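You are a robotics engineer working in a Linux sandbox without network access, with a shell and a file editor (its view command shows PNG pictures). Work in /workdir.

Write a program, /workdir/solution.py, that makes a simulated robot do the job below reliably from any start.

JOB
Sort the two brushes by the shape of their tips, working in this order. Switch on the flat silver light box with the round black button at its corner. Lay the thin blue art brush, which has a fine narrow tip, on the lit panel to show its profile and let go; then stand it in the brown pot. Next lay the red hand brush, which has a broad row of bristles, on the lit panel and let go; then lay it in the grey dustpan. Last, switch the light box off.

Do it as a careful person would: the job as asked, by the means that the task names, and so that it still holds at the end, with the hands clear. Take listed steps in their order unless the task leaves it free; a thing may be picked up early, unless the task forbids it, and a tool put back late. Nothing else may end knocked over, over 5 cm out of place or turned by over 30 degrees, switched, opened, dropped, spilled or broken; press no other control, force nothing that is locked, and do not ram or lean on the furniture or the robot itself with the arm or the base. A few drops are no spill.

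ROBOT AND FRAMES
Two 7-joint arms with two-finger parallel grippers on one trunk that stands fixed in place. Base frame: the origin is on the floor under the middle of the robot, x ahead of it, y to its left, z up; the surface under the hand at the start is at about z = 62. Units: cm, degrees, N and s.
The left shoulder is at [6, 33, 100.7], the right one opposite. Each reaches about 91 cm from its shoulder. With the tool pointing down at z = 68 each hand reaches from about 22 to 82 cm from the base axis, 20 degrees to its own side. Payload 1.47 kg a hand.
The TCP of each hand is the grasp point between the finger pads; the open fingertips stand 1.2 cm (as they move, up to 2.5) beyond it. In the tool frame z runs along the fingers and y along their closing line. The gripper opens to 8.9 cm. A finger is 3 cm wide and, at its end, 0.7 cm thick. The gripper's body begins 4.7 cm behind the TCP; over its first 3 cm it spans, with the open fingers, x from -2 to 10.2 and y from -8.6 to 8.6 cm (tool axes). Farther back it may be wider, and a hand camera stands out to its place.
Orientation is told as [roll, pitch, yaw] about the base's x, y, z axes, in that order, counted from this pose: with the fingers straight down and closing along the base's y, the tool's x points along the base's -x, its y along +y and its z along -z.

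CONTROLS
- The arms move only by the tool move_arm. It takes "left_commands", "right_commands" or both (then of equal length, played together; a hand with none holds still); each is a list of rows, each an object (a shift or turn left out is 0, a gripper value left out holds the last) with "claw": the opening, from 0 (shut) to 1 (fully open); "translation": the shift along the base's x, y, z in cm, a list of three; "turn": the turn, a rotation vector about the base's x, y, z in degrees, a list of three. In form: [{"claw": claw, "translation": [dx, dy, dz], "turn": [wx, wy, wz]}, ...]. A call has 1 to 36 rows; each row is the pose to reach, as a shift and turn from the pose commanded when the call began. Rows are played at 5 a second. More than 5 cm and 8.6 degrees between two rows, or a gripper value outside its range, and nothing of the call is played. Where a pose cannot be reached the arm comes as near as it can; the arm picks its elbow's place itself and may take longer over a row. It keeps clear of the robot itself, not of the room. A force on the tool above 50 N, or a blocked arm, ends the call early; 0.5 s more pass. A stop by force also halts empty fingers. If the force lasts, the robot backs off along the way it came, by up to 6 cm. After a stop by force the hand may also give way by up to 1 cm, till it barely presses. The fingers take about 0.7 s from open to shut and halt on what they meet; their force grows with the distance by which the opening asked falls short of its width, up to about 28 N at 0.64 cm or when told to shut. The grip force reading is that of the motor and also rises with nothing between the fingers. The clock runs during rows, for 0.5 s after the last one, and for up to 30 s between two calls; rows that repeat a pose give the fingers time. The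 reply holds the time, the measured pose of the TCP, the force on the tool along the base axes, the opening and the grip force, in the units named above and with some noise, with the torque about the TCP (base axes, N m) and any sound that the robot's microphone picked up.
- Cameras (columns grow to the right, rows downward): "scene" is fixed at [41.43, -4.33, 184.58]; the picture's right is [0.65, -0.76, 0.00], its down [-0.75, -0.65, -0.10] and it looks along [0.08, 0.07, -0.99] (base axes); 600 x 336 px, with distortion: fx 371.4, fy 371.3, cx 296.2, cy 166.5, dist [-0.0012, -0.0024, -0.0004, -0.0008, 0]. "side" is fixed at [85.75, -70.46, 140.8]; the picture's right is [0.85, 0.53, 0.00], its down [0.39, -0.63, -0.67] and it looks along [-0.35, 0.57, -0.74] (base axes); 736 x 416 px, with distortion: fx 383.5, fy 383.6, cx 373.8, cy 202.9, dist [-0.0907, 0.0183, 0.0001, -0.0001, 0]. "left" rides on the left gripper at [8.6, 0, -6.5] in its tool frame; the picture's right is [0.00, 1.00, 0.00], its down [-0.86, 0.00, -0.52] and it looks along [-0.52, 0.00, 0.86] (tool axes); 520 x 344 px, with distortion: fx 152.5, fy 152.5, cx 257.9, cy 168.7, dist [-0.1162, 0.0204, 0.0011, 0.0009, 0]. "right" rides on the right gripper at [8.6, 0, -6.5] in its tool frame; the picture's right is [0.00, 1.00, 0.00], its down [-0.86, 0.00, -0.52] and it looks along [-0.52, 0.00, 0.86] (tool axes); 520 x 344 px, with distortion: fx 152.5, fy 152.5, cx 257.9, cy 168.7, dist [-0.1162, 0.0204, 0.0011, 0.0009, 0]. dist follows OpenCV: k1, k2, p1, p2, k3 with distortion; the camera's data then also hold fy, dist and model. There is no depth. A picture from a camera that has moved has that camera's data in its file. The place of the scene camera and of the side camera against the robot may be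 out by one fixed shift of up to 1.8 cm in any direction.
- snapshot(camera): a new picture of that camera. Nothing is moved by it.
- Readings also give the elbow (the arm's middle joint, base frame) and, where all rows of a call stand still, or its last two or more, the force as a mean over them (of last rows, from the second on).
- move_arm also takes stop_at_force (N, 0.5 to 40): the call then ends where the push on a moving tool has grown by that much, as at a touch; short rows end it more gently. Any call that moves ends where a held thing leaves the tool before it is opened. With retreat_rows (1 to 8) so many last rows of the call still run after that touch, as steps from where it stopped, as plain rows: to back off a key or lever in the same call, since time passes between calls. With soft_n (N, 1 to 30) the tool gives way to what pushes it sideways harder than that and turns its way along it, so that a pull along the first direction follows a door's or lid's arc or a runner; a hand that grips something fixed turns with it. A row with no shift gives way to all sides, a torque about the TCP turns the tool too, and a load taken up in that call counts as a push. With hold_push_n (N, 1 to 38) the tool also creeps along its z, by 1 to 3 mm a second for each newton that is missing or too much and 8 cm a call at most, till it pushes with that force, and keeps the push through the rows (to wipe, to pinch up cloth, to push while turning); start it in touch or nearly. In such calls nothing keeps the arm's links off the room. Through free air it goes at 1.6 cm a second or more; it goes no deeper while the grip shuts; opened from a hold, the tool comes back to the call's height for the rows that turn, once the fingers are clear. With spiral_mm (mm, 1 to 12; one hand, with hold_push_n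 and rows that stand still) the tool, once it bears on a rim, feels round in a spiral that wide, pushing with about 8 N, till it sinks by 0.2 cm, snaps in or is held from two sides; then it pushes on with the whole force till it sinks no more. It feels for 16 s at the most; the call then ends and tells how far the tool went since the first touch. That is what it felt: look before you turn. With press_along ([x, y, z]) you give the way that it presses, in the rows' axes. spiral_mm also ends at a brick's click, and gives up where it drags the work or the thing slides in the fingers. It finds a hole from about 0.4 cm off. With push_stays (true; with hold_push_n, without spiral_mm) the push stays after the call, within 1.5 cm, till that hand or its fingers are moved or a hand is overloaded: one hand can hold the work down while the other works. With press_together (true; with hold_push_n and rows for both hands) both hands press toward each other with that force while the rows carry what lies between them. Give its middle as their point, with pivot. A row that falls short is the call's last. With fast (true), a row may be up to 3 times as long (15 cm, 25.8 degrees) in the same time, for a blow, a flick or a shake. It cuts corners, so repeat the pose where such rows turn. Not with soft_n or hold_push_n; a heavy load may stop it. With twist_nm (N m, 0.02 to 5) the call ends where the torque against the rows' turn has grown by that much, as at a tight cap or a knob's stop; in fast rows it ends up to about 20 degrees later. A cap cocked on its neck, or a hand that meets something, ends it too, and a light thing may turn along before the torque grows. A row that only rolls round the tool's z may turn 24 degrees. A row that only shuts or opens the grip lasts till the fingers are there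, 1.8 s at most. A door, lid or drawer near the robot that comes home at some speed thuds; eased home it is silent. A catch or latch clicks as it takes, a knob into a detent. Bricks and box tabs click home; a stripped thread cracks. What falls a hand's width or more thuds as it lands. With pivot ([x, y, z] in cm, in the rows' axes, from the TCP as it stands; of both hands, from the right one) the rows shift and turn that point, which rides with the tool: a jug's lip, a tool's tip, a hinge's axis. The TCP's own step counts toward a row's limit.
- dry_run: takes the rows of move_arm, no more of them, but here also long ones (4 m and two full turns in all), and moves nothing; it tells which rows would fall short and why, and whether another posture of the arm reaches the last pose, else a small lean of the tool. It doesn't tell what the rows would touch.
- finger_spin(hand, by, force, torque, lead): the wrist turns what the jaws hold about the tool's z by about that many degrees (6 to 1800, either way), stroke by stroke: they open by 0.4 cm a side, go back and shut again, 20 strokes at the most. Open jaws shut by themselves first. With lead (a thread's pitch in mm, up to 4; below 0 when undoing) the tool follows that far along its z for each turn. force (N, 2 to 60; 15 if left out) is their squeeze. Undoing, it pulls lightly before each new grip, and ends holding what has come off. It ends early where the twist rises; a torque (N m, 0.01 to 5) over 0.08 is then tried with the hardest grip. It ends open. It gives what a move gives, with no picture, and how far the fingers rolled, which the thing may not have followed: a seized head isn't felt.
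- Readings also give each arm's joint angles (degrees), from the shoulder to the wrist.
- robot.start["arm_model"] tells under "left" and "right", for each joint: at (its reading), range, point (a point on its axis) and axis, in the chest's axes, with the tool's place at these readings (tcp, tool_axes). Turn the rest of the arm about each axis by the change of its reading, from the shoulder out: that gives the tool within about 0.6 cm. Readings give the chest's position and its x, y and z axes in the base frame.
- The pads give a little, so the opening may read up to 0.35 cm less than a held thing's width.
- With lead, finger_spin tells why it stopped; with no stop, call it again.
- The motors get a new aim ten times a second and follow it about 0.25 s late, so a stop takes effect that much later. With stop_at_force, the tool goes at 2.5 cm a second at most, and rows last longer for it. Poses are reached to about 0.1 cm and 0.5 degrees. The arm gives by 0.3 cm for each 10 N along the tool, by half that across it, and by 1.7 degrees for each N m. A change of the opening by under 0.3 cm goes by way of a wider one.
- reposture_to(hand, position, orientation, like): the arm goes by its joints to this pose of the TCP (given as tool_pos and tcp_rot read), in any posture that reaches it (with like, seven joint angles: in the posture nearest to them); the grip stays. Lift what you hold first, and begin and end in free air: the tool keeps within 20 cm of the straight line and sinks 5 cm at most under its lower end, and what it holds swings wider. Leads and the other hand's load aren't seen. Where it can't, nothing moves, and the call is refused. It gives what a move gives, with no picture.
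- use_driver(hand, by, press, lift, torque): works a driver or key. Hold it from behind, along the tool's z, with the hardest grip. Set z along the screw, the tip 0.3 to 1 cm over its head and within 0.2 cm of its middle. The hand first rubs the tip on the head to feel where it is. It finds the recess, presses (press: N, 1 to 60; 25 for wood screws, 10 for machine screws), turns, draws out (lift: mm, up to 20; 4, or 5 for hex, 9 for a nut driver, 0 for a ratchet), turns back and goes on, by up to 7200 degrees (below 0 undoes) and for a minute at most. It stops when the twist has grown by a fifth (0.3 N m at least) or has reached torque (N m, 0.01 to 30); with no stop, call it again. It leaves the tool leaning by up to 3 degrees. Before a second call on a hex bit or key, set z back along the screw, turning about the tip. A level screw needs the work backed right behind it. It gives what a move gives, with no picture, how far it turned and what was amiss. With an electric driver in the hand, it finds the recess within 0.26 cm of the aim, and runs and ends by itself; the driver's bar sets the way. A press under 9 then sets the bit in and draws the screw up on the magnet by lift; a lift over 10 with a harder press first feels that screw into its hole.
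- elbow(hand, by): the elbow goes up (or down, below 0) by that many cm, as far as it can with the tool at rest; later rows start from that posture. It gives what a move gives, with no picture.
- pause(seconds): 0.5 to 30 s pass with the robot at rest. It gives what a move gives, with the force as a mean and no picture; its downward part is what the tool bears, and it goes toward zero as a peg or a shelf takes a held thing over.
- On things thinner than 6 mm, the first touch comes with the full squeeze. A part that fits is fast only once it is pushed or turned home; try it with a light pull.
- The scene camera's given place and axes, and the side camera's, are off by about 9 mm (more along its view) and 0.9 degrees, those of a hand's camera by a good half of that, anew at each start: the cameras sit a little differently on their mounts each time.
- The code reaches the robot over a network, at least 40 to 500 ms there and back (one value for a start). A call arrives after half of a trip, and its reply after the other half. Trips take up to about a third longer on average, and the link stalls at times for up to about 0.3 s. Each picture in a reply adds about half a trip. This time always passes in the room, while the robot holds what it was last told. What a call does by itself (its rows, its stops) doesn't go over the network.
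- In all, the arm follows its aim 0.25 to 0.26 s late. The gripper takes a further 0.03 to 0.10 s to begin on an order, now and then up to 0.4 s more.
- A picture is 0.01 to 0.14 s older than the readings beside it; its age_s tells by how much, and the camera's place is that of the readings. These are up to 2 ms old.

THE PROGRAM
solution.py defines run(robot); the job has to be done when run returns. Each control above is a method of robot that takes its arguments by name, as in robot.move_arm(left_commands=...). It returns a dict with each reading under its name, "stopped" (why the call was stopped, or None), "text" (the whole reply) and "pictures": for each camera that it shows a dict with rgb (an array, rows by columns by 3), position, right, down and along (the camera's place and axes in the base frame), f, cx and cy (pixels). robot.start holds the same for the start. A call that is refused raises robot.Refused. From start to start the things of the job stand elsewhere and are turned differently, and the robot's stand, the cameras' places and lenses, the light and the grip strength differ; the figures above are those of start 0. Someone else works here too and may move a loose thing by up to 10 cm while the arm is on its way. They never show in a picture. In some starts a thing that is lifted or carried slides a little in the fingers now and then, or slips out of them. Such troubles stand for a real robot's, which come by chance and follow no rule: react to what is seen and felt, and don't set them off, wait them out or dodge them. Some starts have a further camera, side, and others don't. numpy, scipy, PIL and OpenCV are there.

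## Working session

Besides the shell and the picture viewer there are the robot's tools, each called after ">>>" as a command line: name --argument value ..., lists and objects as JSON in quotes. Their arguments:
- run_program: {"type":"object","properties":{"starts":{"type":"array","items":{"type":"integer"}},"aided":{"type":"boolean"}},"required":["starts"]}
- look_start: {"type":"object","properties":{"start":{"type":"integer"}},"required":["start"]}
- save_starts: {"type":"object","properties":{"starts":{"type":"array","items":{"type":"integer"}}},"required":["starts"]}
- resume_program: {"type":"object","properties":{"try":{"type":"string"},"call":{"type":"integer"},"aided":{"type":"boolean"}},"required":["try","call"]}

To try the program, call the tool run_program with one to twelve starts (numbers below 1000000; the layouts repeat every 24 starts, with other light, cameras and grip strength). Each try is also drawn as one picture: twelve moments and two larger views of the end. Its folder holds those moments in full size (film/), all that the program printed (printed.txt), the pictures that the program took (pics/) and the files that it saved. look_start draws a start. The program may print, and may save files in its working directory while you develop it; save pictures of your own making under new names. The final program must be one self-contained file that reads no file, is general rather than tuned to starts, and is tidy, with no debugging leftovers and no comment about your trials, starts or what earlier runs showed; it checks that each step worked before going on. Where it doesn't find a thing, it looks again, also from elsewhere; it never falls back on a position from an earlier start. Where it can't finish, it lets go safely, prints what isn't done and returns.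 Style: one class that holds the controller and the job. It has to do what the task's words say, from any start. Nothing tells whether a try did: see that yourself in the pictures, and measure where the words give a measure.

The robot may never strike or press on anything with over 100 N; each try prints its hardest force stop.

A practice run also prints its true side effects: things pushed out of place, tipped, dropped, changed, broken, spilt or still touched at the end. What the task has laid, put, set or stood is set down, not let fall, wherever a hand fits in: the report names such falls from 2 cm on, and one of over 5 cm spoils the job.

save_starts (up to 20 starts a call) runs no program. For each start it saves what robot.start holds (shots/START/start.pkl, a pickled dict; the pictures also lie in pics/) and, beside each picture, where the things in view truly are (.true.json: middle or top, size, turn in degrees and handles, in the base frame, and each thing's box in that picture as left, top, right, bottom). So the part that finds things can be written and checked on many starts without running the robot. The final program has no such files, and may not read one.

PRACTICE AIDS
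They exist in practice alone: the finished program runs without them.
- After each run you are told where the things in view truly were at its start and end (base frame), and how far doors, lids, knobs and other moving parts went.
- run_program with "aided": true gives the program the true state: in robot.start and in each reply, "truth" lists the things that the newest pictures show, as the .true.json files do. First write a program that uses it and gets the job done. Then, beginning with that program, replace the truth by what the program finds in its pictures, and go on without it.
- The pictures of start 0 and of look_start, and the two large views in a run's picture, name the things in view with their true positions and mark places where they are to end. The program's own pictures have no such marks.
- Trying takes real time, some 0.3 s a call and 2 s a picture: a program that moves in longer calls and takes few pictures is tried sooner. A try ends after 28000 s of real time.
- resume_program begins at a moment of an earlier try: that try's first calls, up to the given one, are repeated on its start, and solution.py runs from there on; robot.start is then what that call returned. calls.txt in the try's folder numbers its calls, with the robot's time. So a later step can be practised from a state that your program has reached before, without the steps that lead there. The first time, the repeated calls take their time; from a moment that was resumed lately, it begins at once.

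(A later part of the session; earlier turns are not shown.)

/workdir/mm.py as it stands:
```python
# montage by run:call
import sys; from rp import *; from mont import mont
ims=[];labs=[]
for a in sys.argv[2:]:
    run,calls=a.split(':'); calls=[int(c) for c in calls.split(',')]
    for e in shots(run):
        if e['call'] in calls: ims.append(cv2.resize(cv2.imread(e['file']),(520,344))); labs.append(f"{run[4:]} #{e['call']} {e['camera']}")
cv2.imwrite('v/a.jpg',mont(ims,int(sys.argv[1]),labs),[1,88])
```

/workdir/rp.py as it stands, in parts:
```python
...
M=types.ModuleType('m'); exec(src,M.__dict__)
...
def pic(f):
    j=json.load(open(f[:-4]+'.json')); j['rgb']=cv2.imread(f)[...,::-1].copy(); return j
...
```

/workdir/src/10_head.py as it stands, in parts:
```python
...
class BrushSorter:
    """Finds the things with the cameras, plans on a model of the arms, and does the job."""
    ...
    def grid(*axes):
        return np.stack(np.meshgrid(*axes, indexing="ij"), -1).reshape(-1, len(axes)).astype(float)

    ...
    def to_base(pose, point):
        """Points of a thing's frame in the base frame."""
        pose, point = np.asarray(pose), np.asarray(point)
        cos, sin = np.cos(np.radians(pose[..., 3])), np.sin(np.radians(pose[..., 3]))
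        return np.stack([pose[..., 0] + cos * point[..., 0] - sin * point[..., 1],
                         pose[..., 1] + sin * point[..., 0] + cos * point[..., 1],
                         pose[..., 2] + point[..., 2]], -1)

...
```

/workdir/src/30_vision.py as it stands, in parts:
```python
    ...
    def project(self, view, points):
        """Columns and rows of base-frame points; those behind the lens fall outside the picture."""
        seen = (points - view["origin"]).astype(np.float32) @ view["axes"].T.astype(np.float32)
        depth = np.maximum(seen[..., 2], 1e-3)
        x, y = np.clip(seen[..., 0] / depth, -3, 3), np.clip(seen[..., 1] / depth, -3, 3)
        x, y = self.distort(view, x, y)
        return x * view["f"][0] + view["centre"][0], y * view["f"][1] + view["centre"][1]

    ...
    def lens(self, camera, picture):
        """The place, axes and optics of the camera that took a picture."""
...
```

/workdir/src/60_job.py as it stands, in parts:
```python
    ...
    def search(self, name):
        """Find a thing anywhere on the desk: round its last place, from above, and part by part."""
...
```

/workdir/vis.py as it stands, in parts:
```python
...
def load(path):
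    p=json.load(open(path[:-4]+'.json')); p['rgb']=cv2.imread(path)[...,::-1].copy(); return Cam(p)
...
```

View /workdir/runs/038_start147/film.png

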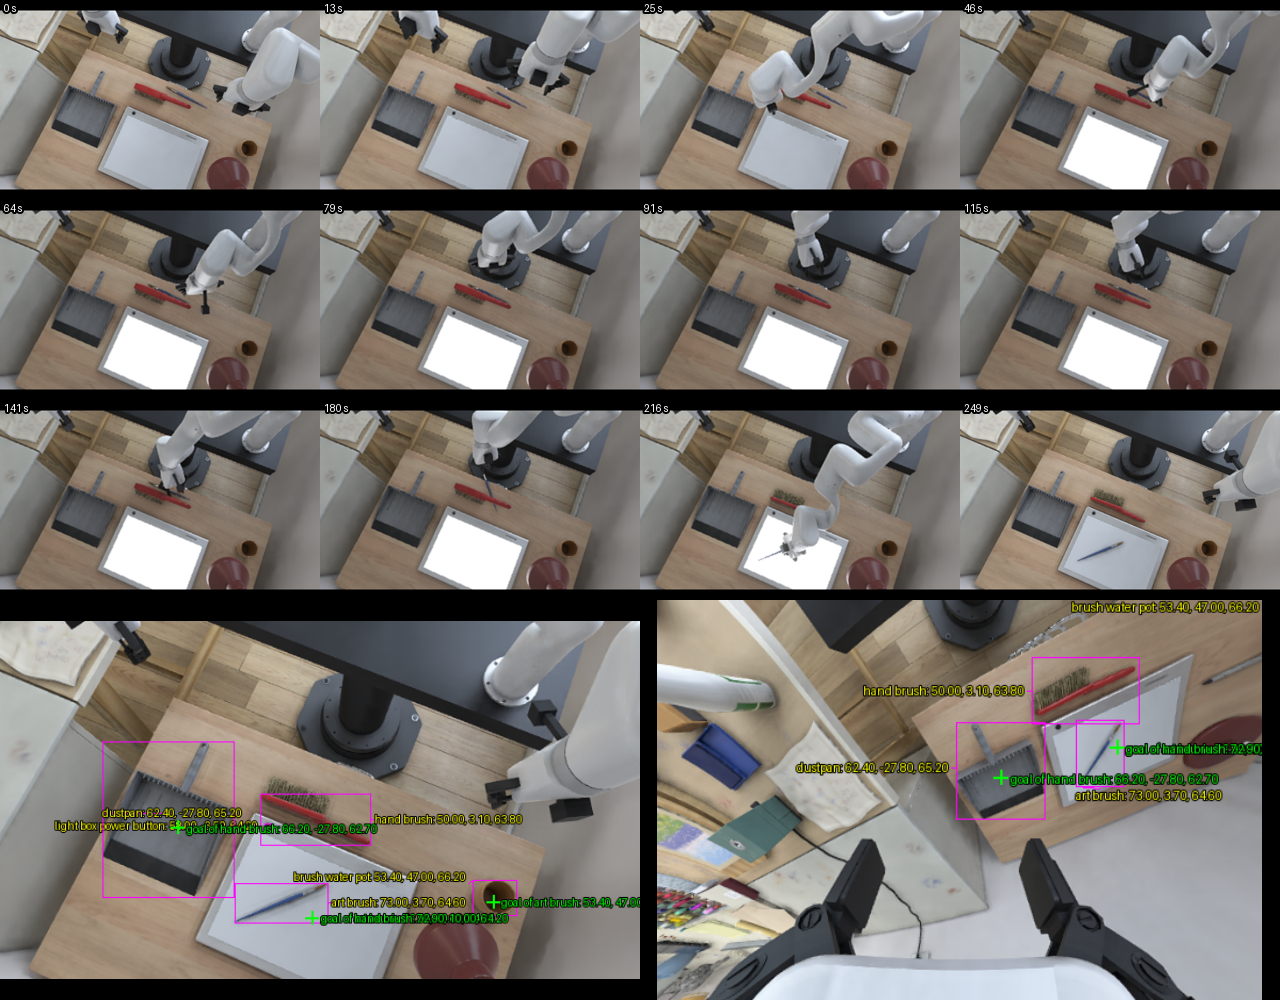

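```bash
cd /workdir; grep -v '^$' runs/038_start147/printed.txt | grep -v 'pot: \|dustpan: ' | cut -c1-190 | sed -n '/^#63 /,/^#97 /p'; python3 mm.py 3 038_start147:37,40,43,61,65,70
```

```text
#63 move l t145 p[39.78, 6.93, 66.33] r[0.5, 35.3, -134.7] F[-0.5, -1.9, 1.2] w0.02 q[56, 37, -7, 127, -60, 36, 152] stopped in row 3 (left hand): the held thing left the tool; the commanded
Setback: the left arm was stopped on its way
#64 move l t148 p[40.82, 9.55, 88.9] r[-0.1, 0.2, -120.3] F[0.1, 0.5, 0.1] w8.88 q[31, -3, 3, 134, 0, 49, 94] 
#65 snap left
   art brush: True [ 40.    4.7  62.  264.2]  d1.1 sc [(0.68, 1.0), 0] 
   plan_grasp ['art brush', 'light box'] -> (np.float64(10.222403370694593), 'left', array([  1.3,  -0. ,   2.9, 180. ,  20. ]), -45)  (2.9s)
#66 move l t156 p[33.91, 13.28, 82.36] r[-0.3, -9.8, 139.3] F[-0.1, -0.3, -0.2] w5.75 q[34, -3, 1, 145, -1, 48, -4] 
#67 move l t160 p[35.97, 1.23, 75.98] r[-0.4, -19.9, 39.3] F[0.6, 0.3, -0.3] w5.75 q[45, 18, 7, 133, -40, 36, -54] 
#68 snap left
   hand brush: False [ 45.9   3.   62.  270.3]  d0.7 sc [0] 
   art brush: True [ 39.7   4.4  62.  265.5]  d0.6 sc [(0.78, 1.0), 0] 
#69 move l t163 p[36.62, 1.68, 73.23] r[-0.1, -19.9, 40.3] F[0.8, 0.0, -0.5] w5.75 q[46, 23, 6, 132, -43, 33, -51] 
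#70 move l t169 p[39.03, 3.51, 64.74] r[-0.2, -19.9, 40.3] F[-0.6, -0.3, 1.1] w5.75 q[47, 38, -2, 127, -55, 23, -42] 
#71 snap left
   between_fingers ['left', 'art brush'] -> True  (0.0s)
#72 move l t171 p[39.09, 3.43, 64.92] r[-0.3, -19.9, 40.3] F[0.3, 0.1, 3.3] w0.92 q[47, 37, -1, 127, -54, 24, -42] 
#73 move l t173 p[38.98, 3.49, 64.83] r[-0.4, -19.8, 40.4] F[0.2, -1.9, 1.4] w3.05 q[47, 37, -2, 127, -55, 23, -42] 
#74 move l t175 p[35.92, 0.95, 75.97] r[-0.4, -19.8, 40.3] F[-0.5, 0.1, 0.1] w3.1 q[44, 18, 9, 133, -40, 37, -53] 
   plan_grasp ['art brush', 'light box'] -> (np.float64(2.9040591396876048), 'left', array([  2.8,  -0. ,   2.9, 180. ,  20. ]), 0)  (2.7s)
#75 move l t180 p[34.77, 0.0, 76.04] r[-0.4, -19.8, 40.3] F[0.7, 0.0, 0.6] w3.1 q[46, 19, 10, 132, -40, 38, -52] 
#76 snap left
   hand brush: False [ 45.9   3.   62.  270.3]  d0.7 sc [0] 
   art brush: True [ 40.1   4.3  62.  221.3]  d0.7 sc [(0.68, 1.0), 0] 
#77 move l t183 p[35.57, 0.5, 73.22] r[-0.2, -19.8, 41.3] F[-0.2, -0.4, 0.4] w3.1 q[46, 23, 8, 131, -43, 35, -48] 
#78 move l t189 p[37.92, 2.45, 64.83] r[-0.2, -19.8, 41.3] F[0.0, -0.5, 0.5] w3.1 q[48, 38, -1, 126, -53, 25, -41] stopped in row 23 (left hand): the force on the tool changed by as much as 
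#79 snap left
   between_fingers ['left', 'art brush'] -> True  (0.0s)
#80 move l t191 p[37.88, 2.41, 64.85] r[-0.1, -19.8, 41.3] F[-0.6, 1.0, 1.7] w0.95 q[48, 38, -1, 126, -53, 25, -41] 
#81 move l t193 p[37.81, 2.48, 68.89] r[0.2, -19.9, 41.1] F[0.7, 0.6, -0.3] w0.95 q[46, 30, 2, 129, -48, 29, -46] 
   plan_ending ['light box'] -> (np.float64(2.15935001318914), array([ 70.7,   7.8,  67.1, 405.4,  20. ]))  (0.7s)
Setback: no clear way for the left hand
   plan_ending ['light box'] -> (np.float64(2.1890095523199076), array([ 69.3,  10.4,  67.1, 420.4,  20. ]))  (0.7s)
Setback: no clear way for the left hand
   plan_ending ['light box'] -> (np.float64(2.3204608019592103), array([ 65.9,  10.1,  67.1, 435.4,  20. ]))  (0.7s)
Setback: no clear way for the left hand
   plan_ending ['light box'] -> (np.float64(2.5862252289574013), array([ 70.3,   5.4,  67.1, 390.4,  20. ]))  (0.7s)
Setback: no clear way for the left hand
   plan_ending ['light box'] -> (np.float64(2.749816753739627), array([ 64.7,  10. ,  67.1, 450.4,  20. ]))  (0.7s)
Setback: no clear way for the left hand
   plan_ending ['light box'] -> (np.float64(4.100809588347147), array([ 70.7,   5.9,  67.1, 315.4,  20. ]))  (0.7s)
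#82 move l t204 p[53.13, 4.17, 75.11] r[0.0, -20.1, 168.9] F[-0.1, 0.2, 0.4] w0.95 q[32, 47, -3, 83, 9, 69, 13] 
#83 move l t210 p[70.62, 5.9, 75.1] r[-0.2, -20.2, -44.8] F[0.6, 0.6, -0.6] w0.95 q[40, 54, -24, 83, 48, 34, 126] 
#84 move l t215 p[70.7, 5.88, 67.06] r[-0.2, -20.3, -44.8] F[-0.1, -0.2, 0.6] w0.95 q[38, 64, -21, 78, 53, 29, 121] stopped in row 21 (left hand): the force on the tool changed by as much as
   set_down [] -> -0.036532522380568366  (0.0s)
#85 move l t216 p[70.69, 5.88, 67.08] r[-0.2, -20.3, -44.8] F[-0.2, -1.0, 0.0] w3.16 q[38, 64, -21, 78, 53, 29, 121] 
#86 move l t218 p[67.66, 8.94, 78.25] r[0.0, -20.1, -44.6] F[0.2, -0.7, 0.1] w3.16 q[42, 44, -26, 96, 49, 33, 122] 
#87 snap left
   hand brush: False [ 45.9   3.   62.  270.3]  d0.7 sc [0] 
   art brush: False [ 72.7   3.9  64.2 135.2]  dinf sc [0, 0] 
Setback: the art brush is no longer where it was
#88 elbo l t220 p[67.65, 8.97, 78.23] r[0.0, -20.1, -44.5] F[0.6, 0.1, 0.0] w3.16 q[36, 42, -18, 96, 41, 30, 126] 
#89 move l t226 p[46.21, 3.81, 93.9] r[0.3, -10.1, 172.0] F[0.0, -0.6, -0.4] w8.91 q[32, 14, 2, 103, 4, 72, 24] 
#90 move l t232 p[44.95, 33.1, 109.66] r[0.3, 0.3, 28.1] F[0.0, -0.4, -0.3] w8.91 q[28, -18, -23, 112, -7, 85, -145] 
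#91 move r t236 p[57.85, -6.49, 84.8] r[-0.3, -0.1, -29.8] F[0.0, 0.5, -0.2] w0.02 q[23, 29, 5, 98, -3, 53, -121] 
#92 snap right
   hand brush: True [51.5 -0.4 62.  90.7]  d0.8 sc [(0.61, 1.0)] 
   glow [] -> 1.8123869895935059  (0.0s)
#93 move r t239 p[57.81, -6.48, 69.92] r[-0.3, -0.2, -29.8] F[0.1, 0.6, 0.7] w0.02 q[24, 45, 3, 100, -5, 36, -120] 
#94 move r t242 p[57.92, -6.58, 66.66] r[-0.2, -0.2, -29.8] F[0.2, 0.3, 2.3] w0.02 q[24, 49, 3, 98, -5, 33, -120] stopped in row 12 (right hand): the force on the tool changed by as much as 
#95 move r t245 p[57.89, -6.52, 84.75] r[-0.2, -0.2, -30.4] F[0.0, 0.6, 1.0] w0.02 q[21, 29, 7, 98, -4, 53, -120] 
#96 snap right
   glow [] -> 1.0060346126556396  (0.0s)
#97 move r t249 p[44.96, -32.84, 109.62] r[-0.2, 0.2, -28.4] F[0.5, -0.8, -0.1] w8.86 q[6, -17, -4, 113, -1, 84, -150] 
```

View /workdir/v/a.jpg

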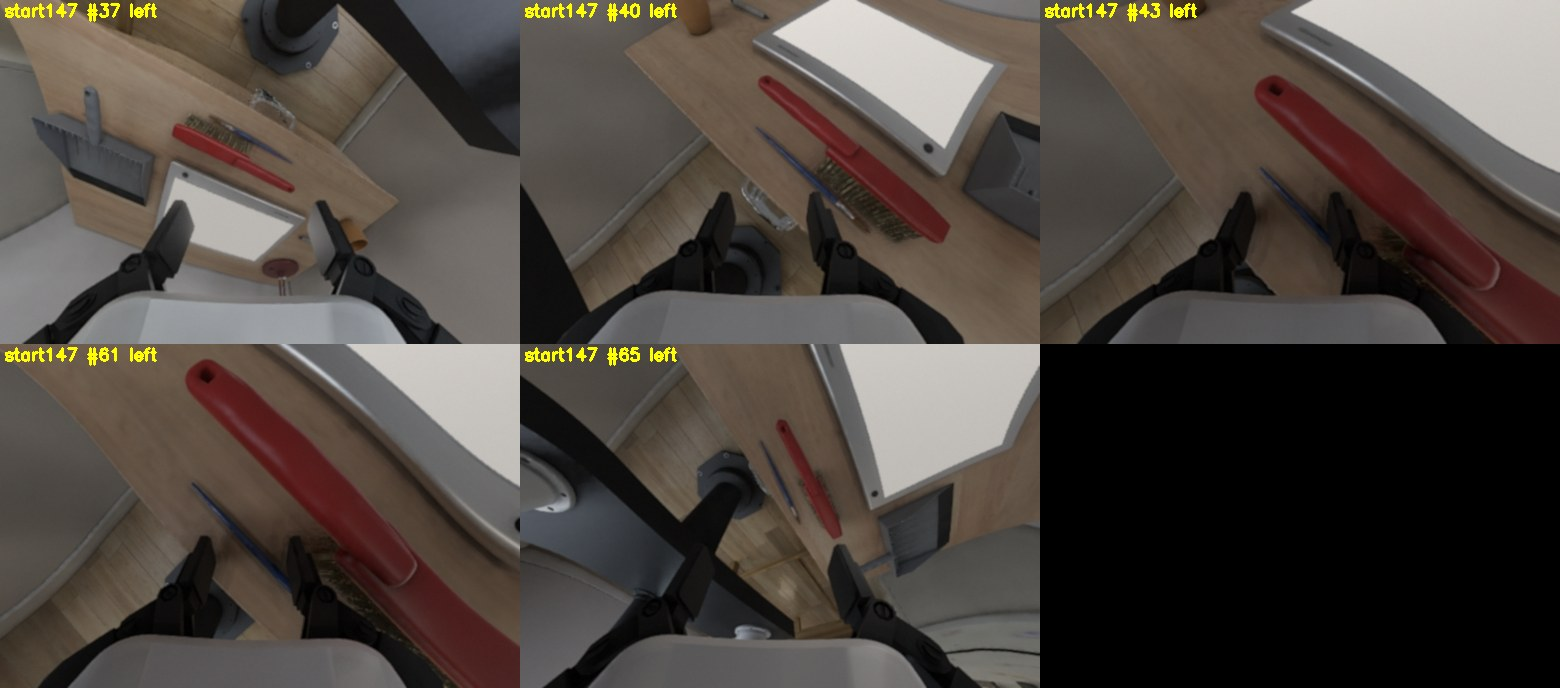

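```bash
cd /workdir; cat > t29.py <<'E'
# outcome of art-brush grips by (tilt, skew)
import glob,re,collections
R=collections.defaultdict(list)
for f in sorted(glob.glob('runs/0[1-9]*/printed.txt')):
    L=open(f).read().splitlines(); plan=None
    for i,l in enumerate(L):
        m=re.search(r"plan_grasp \['art brush'.*float64\(([-\d.e]+)\), '\w+', array\(\[(.*)\]\), (-?\d+)\)",l)
        if m: plan=(float(m[1]),[float(x) for x in m[2].split(',')],int(m[3]))
        if re.search(r"between_fingers \['\w+', 'art brush'\] -> True",l) and plan:
            m=re.search(r"F\[(.*?)\] w([\d.]+)",L[i+1])
            if m: R[abs(plan[2]),plan[1][4]].append((float(m[2])>0.3,round(float(m[1].split(',')[2])),f.split('/')[1],round(plan[0])))
for k in sorted(R):
    v=R[k]; print(k,sum(x[0] for x in v),'/',len(v),'Fz max',max(x[1] for x in v),'cost max',max(x[3] for x in v),[x[2] for x in v if not x[0]][:4])
E
python3 t29.py; python3 mm.py 2 038_start147:76,79,87,92
```

```text
(0, -48.0) 1 / 1 Fz max 1 cost max 6 []
(0, -35.0) 15 / 15 Fz max 3 cost max 4 []
(0, -22.0) 197 / 199 Fz max 3 cost max 7 ['032_start14', '032_start14']
(0, -11.0) 37 / 37 Fz max 4 cost max 10 []
(0, 0.0) 41 / 42 Fz max 6 cost max 15 ['034_start15']
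(0, 11.0) 14 / 14 Fz max 2 cost max 10 []
(0, 20.0) 37 / 37 Fz max 3 cost max 6 []
(25, -35.0) 2 / 2 Fz max 2 cost max 8 []
(25, -22.0) 2 / 2 Fz max 1 cost max 7 []
(45, -48.0) 1 / 3 Fz max 16 cost max 20 ['038_start147', '038_start147']
(45, -35.0) 6 / 8 Fz max 17 cost max 15 ['034_start9', '038_start147']
(45, -22.0) 3 / 4 Fz max 9 cost max 11 ['034_start9']
(45, 20.0) 2 / 2 Fz max 4 cost max 10 []
```

View /workdir/v/a.jpg

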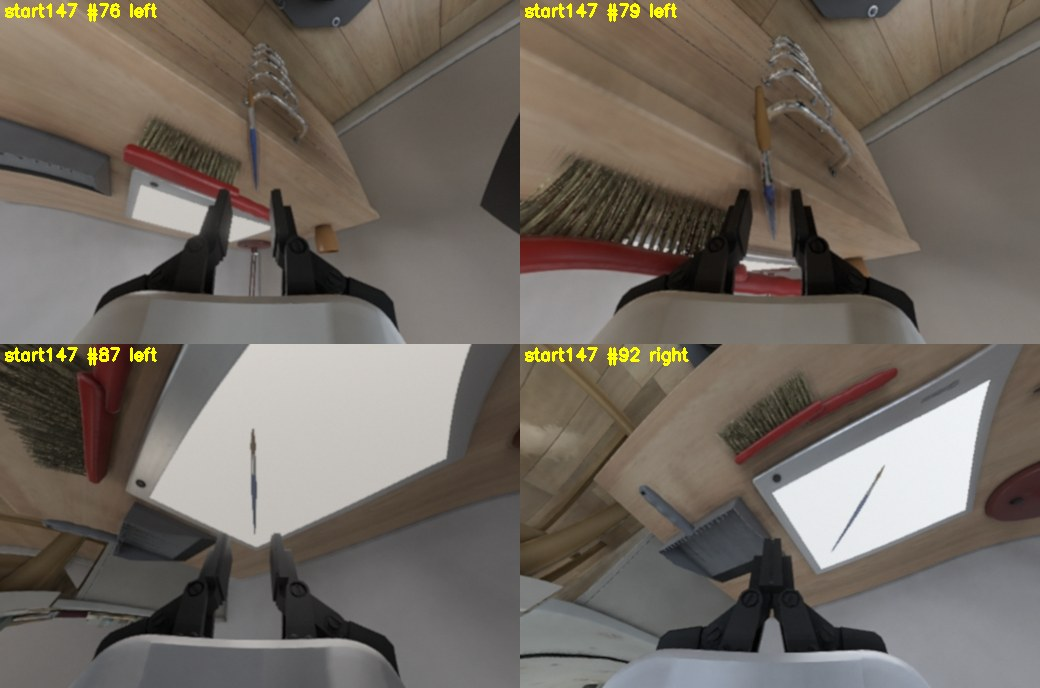

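```bash
cd /workdir; cat > t30.py <<'E'
# level of the lit panel in recorded hand pictures
from rp import *
import re
out=[]
for d in sorted(glob.glob('runs/0[23]*/record.pkl')):
    run=d.split('/')[1]
    txt=open(f'runs/{run}/printed.txt').read()
    g=[int(m[1]) for m in re.finditer(r'#(\d+) snap \w+\n   glow',txt)]
    if len(g)<2 or run<'025': continue
    on,off=g[0],(g[-1] if len(g)>1 else 9999)
    try: rec=pickle.load(open(d,'rb'))
    except Exception: continue
    fs=[f for f in sorted(glob.glob(f'runs/{run}/pics/*.png')) if not os.path.basename(f).startswith('000_')]
    B=M.BrushSorter(R(rec['start']))
    for f,e in zip(fs,rec['log']):
        if not on<=e['call']<off or e['camera']=='scene': continue
        B.camera_shift=e['state']['camera_shift']; p=pic(f); v=B.lens(e['camera'],p)
        pts=B.to_base(e['state']['things']['light box'],M.PANEL_MIDDLE+B.grid(np.linspace(-10,10,15),np.linspace(-16,16,21),0))
        c,r=B.project(v,pts); ok=(c>0)&(c<519)&(r>0)&(r<250)
        if ok.mean()<0.4: continue
        lv=p['rgb'][r[ok].astype(int),c[ok].astype(int)].mean(1)
        out.append((round(np.percentile(lv,70)),round(np.percentile(lv,30)),run,e['call'],e['why'][-1]))
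out.sort(); print(len(out),[int(np.percentile([o[0] for o in out],q)) for q in (0,1,2,5,10,25,50)])
for o in out[:25]: print(o)
pickle.dump(out,open('levels.pkl','wb'))
E
python3 t30.py
```

```text
1742 [58, 162, 206, 226, 232, 244, 253]
(58, 40, '038_start143', 73, 'close_look')
(64, 46, '032_start3', 124, 'close_look')
(66, 42, '026_start95', 75, 'bring')
(69, 40, '033_start11', 90, 'close_look')
(70, 46, '031_start123', 104, 'close_look')
(72, 51, '026_start97', 77, 'bring')
(74, 48, '025_start82', 99, 'bring')
(75, 50, '032_start1', 95, 'close_look')
(77, 40, '031_start119', 75, 'close_look')
(79, 44, '033_start23', 176, 'close_look')
(79, 61, '025_start90', 74, 'bring')
(82, 41, '038_start138', 72, 'close_look')
(85, 51, '031_start114', 96, 'close_look')
(94, 49, '030_start106', 76, 'close_look')
(107, 51, '032_start10', 169, 'close_look')
(143, 47, '025_start83', 89, 'bring')
(157, 101, '035_start8', 148, 'search')
(162, 151, '035_start8', 150, 'close_look')
(164, 119, '035_start8', 153, 'g')
(175, 170, '035_start8', 160, 'close_look')
(183, 182, '038_start147', 37, 'search')
(189, 44, '035_start8', 163, 'switch')
(193, 189, '038_start147', 68, 'close_look')
(193, 190, '038_start147', 87, 'close_look')
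(194, 189, '038_start147', 65, 'search')
```

```bash
cd /workdir; python3 - <<'E'
import pickle,collections
o=pickle.load(open('levels.pkl','rb'))
D=collections.defaultdict(list)
for hi,lo,run,call,why in o: D[run].append((call,hi))
for run,v in D.items():
    if sum(120<h<228 for c,h in v)>0: print(run,sorted(v))
E
python3 mm.py 3 035_start8:120,148,150,153,160,163
```

```text
033_start23 [(16, 227), (18, 237), (21, 245), (31, 241), (37, 219), (40, 247), (46, 238), (48, 254), (58, 218), (61, 243), (64, 229), (85, 244), (87, 248), (90, 232), (118, 237), (123, 250), (126, 246), (134, 239), (138, 229), (141, 220), (154, 239), (165, 239), (169, 245), (172, 255), (176, 79), (181, 235), (183, 252)]
031_start114 [(18, 254), (23, 255), (33, 255), (36, 255), (39, 242), (45, 253), (48, 255), (51, 255), (56, 255), (59, 255), (75, 254), (78, 254), (85, 255), (89, 221), (92, 233), (96, 85), (101, 253), (103, 248)]
030_start106 [(18, 244), (20, 254), (24, 244), (35, 227), (37, 254), (40, 250), (53, 255), (64, 249), (69, 255), (72, 255), (76, 94), (81, 255), (83, 255)]
025_start83 [(18, 255), (20, 248), (24, 251), (27, 255), (31, 251), (35, 255), (45, 249), (50, 251), (53, 255), (68, 255), (78, 255), (82, 231), (85, 222), (89, 143), (94, 238), (96, 232), (100, 233), (103, 238), (114, 244)]
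035_start8 [(18, 245), (21, 245), (37, 254), (41, 255), (44, 255), (62, 239), (72, 251), (74, 252), (77, 250), (87, 249), (90, 253), (94, 246), (98, 250), (101, 243), (105, 251), (109, 249), (112, 248), (115, 245), (119, 250), (122, 255), (126, 243), (128, 245), (133, 255), (134, 252), (136, 245), (139, 250), (148, 157), (150, 162), (153, 164), (160, 175), (163, 189), (167, 250), (170, 255)]
038_start147 [(18, 201), (20, 197), (30, 212), (34, 197), (35, 228), (37, 183), (40, 216), (43, 206), (49, 216), (52, 202), (56, 203), (58, 206), (65, 194), (68, 193), (76, 196), (87, 193), (92, 237)]
031_start121 [(17, 247), (19, 254), (22, 237), (33, 223), (37, 255), (40, 231), (52, 241), (62, 234), (65, 200), (67, 243), (70, 223), (84, 243)]
034_start15 [(16, 238), (18, 253), (20, 240), (30, 243), (33, 255), (36, 250), (39, 228), (42, 228), (44, 252), (47, 255), (53, 201), (55, 242), (61, 219), (73, 223), (76, 238), (87, 223), (89, 250), (92, 252), (98, 246)]
026_start96 [(18, 215), (20, 229), (23, 217), (34, 206), (38, 240), (41, 233), (54, 222), (57, 226), (64, 219), (67, 255), (70, 255), (82, 226)]
026_start92 [(16, 227), (31, 232), (37, 248), (40, 244), (55, 232), (65, 254), (67, 231), (70, 239), (77, 209), (80, 233), (83, 247), (95, 246)]
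026_start98 [(16, 211), (19, 234), (29, 227), (33, 255), (36, 255), (52, 238), (55, 244), (62, 255), (65, 222), (68, 226), (82, 255)]
025_start85 [(16, 242), (30, 232), (37, 229), (40, 212), (57, 238), (60, 254), (68, 243), (70, 254), (73, 224), (84, 241)]
038_start148 [(17, 233), (19, 215), (33, 224), (36, 242), (39, 232), (54, 218), (57, 215), (64, 224), (67, 225), (70, 239), (82, 234)]
030_start108 [(16, 239), (19, 245), (22, 221), (32, 229), (34, 231), (38, 217), (41, 240), (46, 240), (49, 243), (52, 242), (57, 239), (60, 236), (68, 243), (71, 226), (74, 239), (77, 228), (88, 240)]
025_start86 [(18, 255), (22, 255), (32, 255), (39, 241), (42, 218), (49, 255), (55, 241), (58, 243), (74, 255), (84, 255), (86, 255), (88, 255), (91, 255), (103, 255)]
034_start16 [(16, 245), (18, 246), (20, 231), (30, 241), (34, 254), (37, 255), (42, 248), (44, 254), (47, 255), (54, 234), (58, 240), (61, 238), (73, 255), (74, 244), (80, 251), (82, 251), (85, 254), (88, 255), (94, 244), (97, 244), (100, 255), (101, 255), (106, 248), (108, 253), (111, 252), (114, 218), (120, 250), (123, 242), (127, 252), (128, 241), (134, 247), (136, 241), (139, 255), (142, 255), (148, 254), (151, 241), (155, 255), (156, 250), (162, 251), (164, 242), (167, 246), (170, 238), (176, 255), (178, 251)]
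032_start13 [(18, 232), (20, 219), (25, 247), (35, 253), (40, 255), (43, 249), (56, 254), (59, 254), (66, 255), (68, 248), (70, 254), (73, 246), (84, 253)]
031_start125 [(16, 231), (18, 219), (30, 245), (33, 255), (36, 234), (52, 231), (55, 241), (62, 248), (66, 248), (69, 255), (73, 246), (81, 245)]
038_start142 [(16, 252), (18, 253), (21, 222), (31, 251), (36, 232), (39, 223), (42, 247), (44, 220), (47, 252), (52, 252), (55, 234), (83, 239), (88, 254), (91, 237), (104, 235)]
035_start15 [(16, 238), (18, 253), (20, 240), (30, 243), (33, 255), (36, 250), (39, 229), (52, 255), (61, 224), (63, 255), (66, 241), (73, 221), (75, 246), (78, 236), (81, 239), (87, 221), (89, 236), (91, 238), (93, 245), (95, 248), (97, 239), (99, 243), (101, 235), (103, 223)]
036_start131 [(16, 255), (18, 255), (20, 255), (30, 255), (36, 255), (39, 248), (52, 255), (62, 255), (65, 229), (67, 221), (70, 242), (82, 255)]
026_start99 [(17, 248), (20, 221), (22, 242), (32, 255), (35, 255), (38, 245), (51, 245), (54, 255), (57, 255), (60, 252), (63, 255), (66, 255), (69, 255), (72, 251), (75, 254), (78, 255), (81, 254), (84, 246), (87, 255), (90, 245), (93, 255), (96, 238), (99, 231), (102, 255), (105, 255), (108, 255), (111, 248), (114, 252), (117, 255), (120, 255), (125, 223)]
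036_start133 [(19, 247), (22, 255), (25, 245), (33, 255), (46, 230), (50, 255), (53, 255), (69, 231), (72, 229), (79, 221), (81, 245), (84, 245), (96, 244)]
032_start7 [(17, 241), (19, 232), (22, 236), (32, 240), (35, 255), (38, 255), (43, 255), (49, 239), (52, 222), (53, 255), (56, 255), (58, 255), (60, 255), (63, 231), (69, 255), (71, 255), (75, 233), (76, 255), (78, 227), (82, 255), (84, 255), (87, 238), (92, 255), (95, 251), (99, 226), (100, 253), (102, 250), (106, 255), (108, 255), (111, 248), (117, 255), (120, 239), (124, 238), (125, 255), (127, 255), (129, 255), (132, 242), (137, 255), (140, 230), (144, 237), (145, 255), (147, 255), (149, 250), (152, 230), (157, 255), (160, 234)]
031_start124 [(16, 245), (18, 235), (34, 255), (37, 255), (40, 253), (54, 232), (64, 250), (67, 253), (70, 246), (75, 223), (80, 235), (83, 237)]
033_start7 [(17, 241), (19, 232), (22, 236), (32, 240), (35, 255), (38, 255), (44, 255), (47, 226), (50, 241), (57, 227), (61, 255), (64, 255), (71, 255), (75, 223), (77, 240), (79, 233), (89, 239), (94, 255), (97, 255), (105, 255), (108, 246), (112, 255), (120, 255), (123, 255), (128, 255), (141, 238), (152, 228), (156, 255), (159, 255), (171, 238)]
035_start19 [(17, 247), (19, 236), (22, 255), (33, 255), (38, 248), (41, 239), (44, 227), (46, 233), (49, 235), (54, 231), (57, 241), (65, 247), (70, 234), (71, 254), (73, 254), (75, 255), (78, 223), (83, 244), (86, 240), (89, 235), (90, 252), (92, 251), (94, 255), (97, 230), (102, 255), (105, 255), (108, 227), (109, 243), (111, 255), (113, 255), (116, 238), (121, 255), (124, 238), (127, 247), (128, 250), (130, 255), (132, 255), (135, 248), (140, 255), (143, 254), (146, 238), (147, 255), (149, 244), (151, 242), (154, 226), (159, 253), (162, 240), (165, 246), (166, 255), (168, 239), (171, 255), (173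, 255), (176, 255), (181, 255), (183, 255)]
038_start139 [(16, 243), (19, 244), (35, 248), (40, 247), (43, 225), (56, 237), (66, 244), (70, 245), (73, 247), (84, 232)]
034_start17 [(16, 253), (19, 255), (22, 255), (33, 255), (35, 250), (38, 247), (42, 229), (49, 235), (51, 239), (54, 234), (65, 239), (69, 250), (72, 255), (76, 233), (81, 242), (84, 247), (85, 255), (87, 227), (90, 244), (101, 249), (105, 255), (108, 232), (112, 232), (118, 241), (125, 248), (136, 227), (139, 249), (142, 243), (152, 225), (155, 251)]
026_start101 [(19, 239), (21, 255), (33, 226), (38, 254), (41, 248), (55, 241), (58, 237), (66, 231), (68, 237), (71, 255), (78, 252), (81, 255), (84, 255), (96, 255)]
033_start19 [(17, 248), (19, 236), (22, 255), (33, 255), (38, 248), (41, 239), (48, 227), (53, 226), (54, 253), (56, 255), (58, 255), (61, 255), (66, 249), (69, 255), (72, 252), (73, 255), (75, 254), (77, 255), (80, 247), (85, 253), (88, 248), (91, 246), (92, 253), (94, 255), (96, 255), (99, 236), (104, 255), (107, 242), (110, 243), (111, 255), (113, 255), (115, 255), (118, 238), (123, 249), (126, 248), (129, 255), (130, 255), (132, 250), (134, 254), (137, 246), (142, 255), (144, 252)]
```

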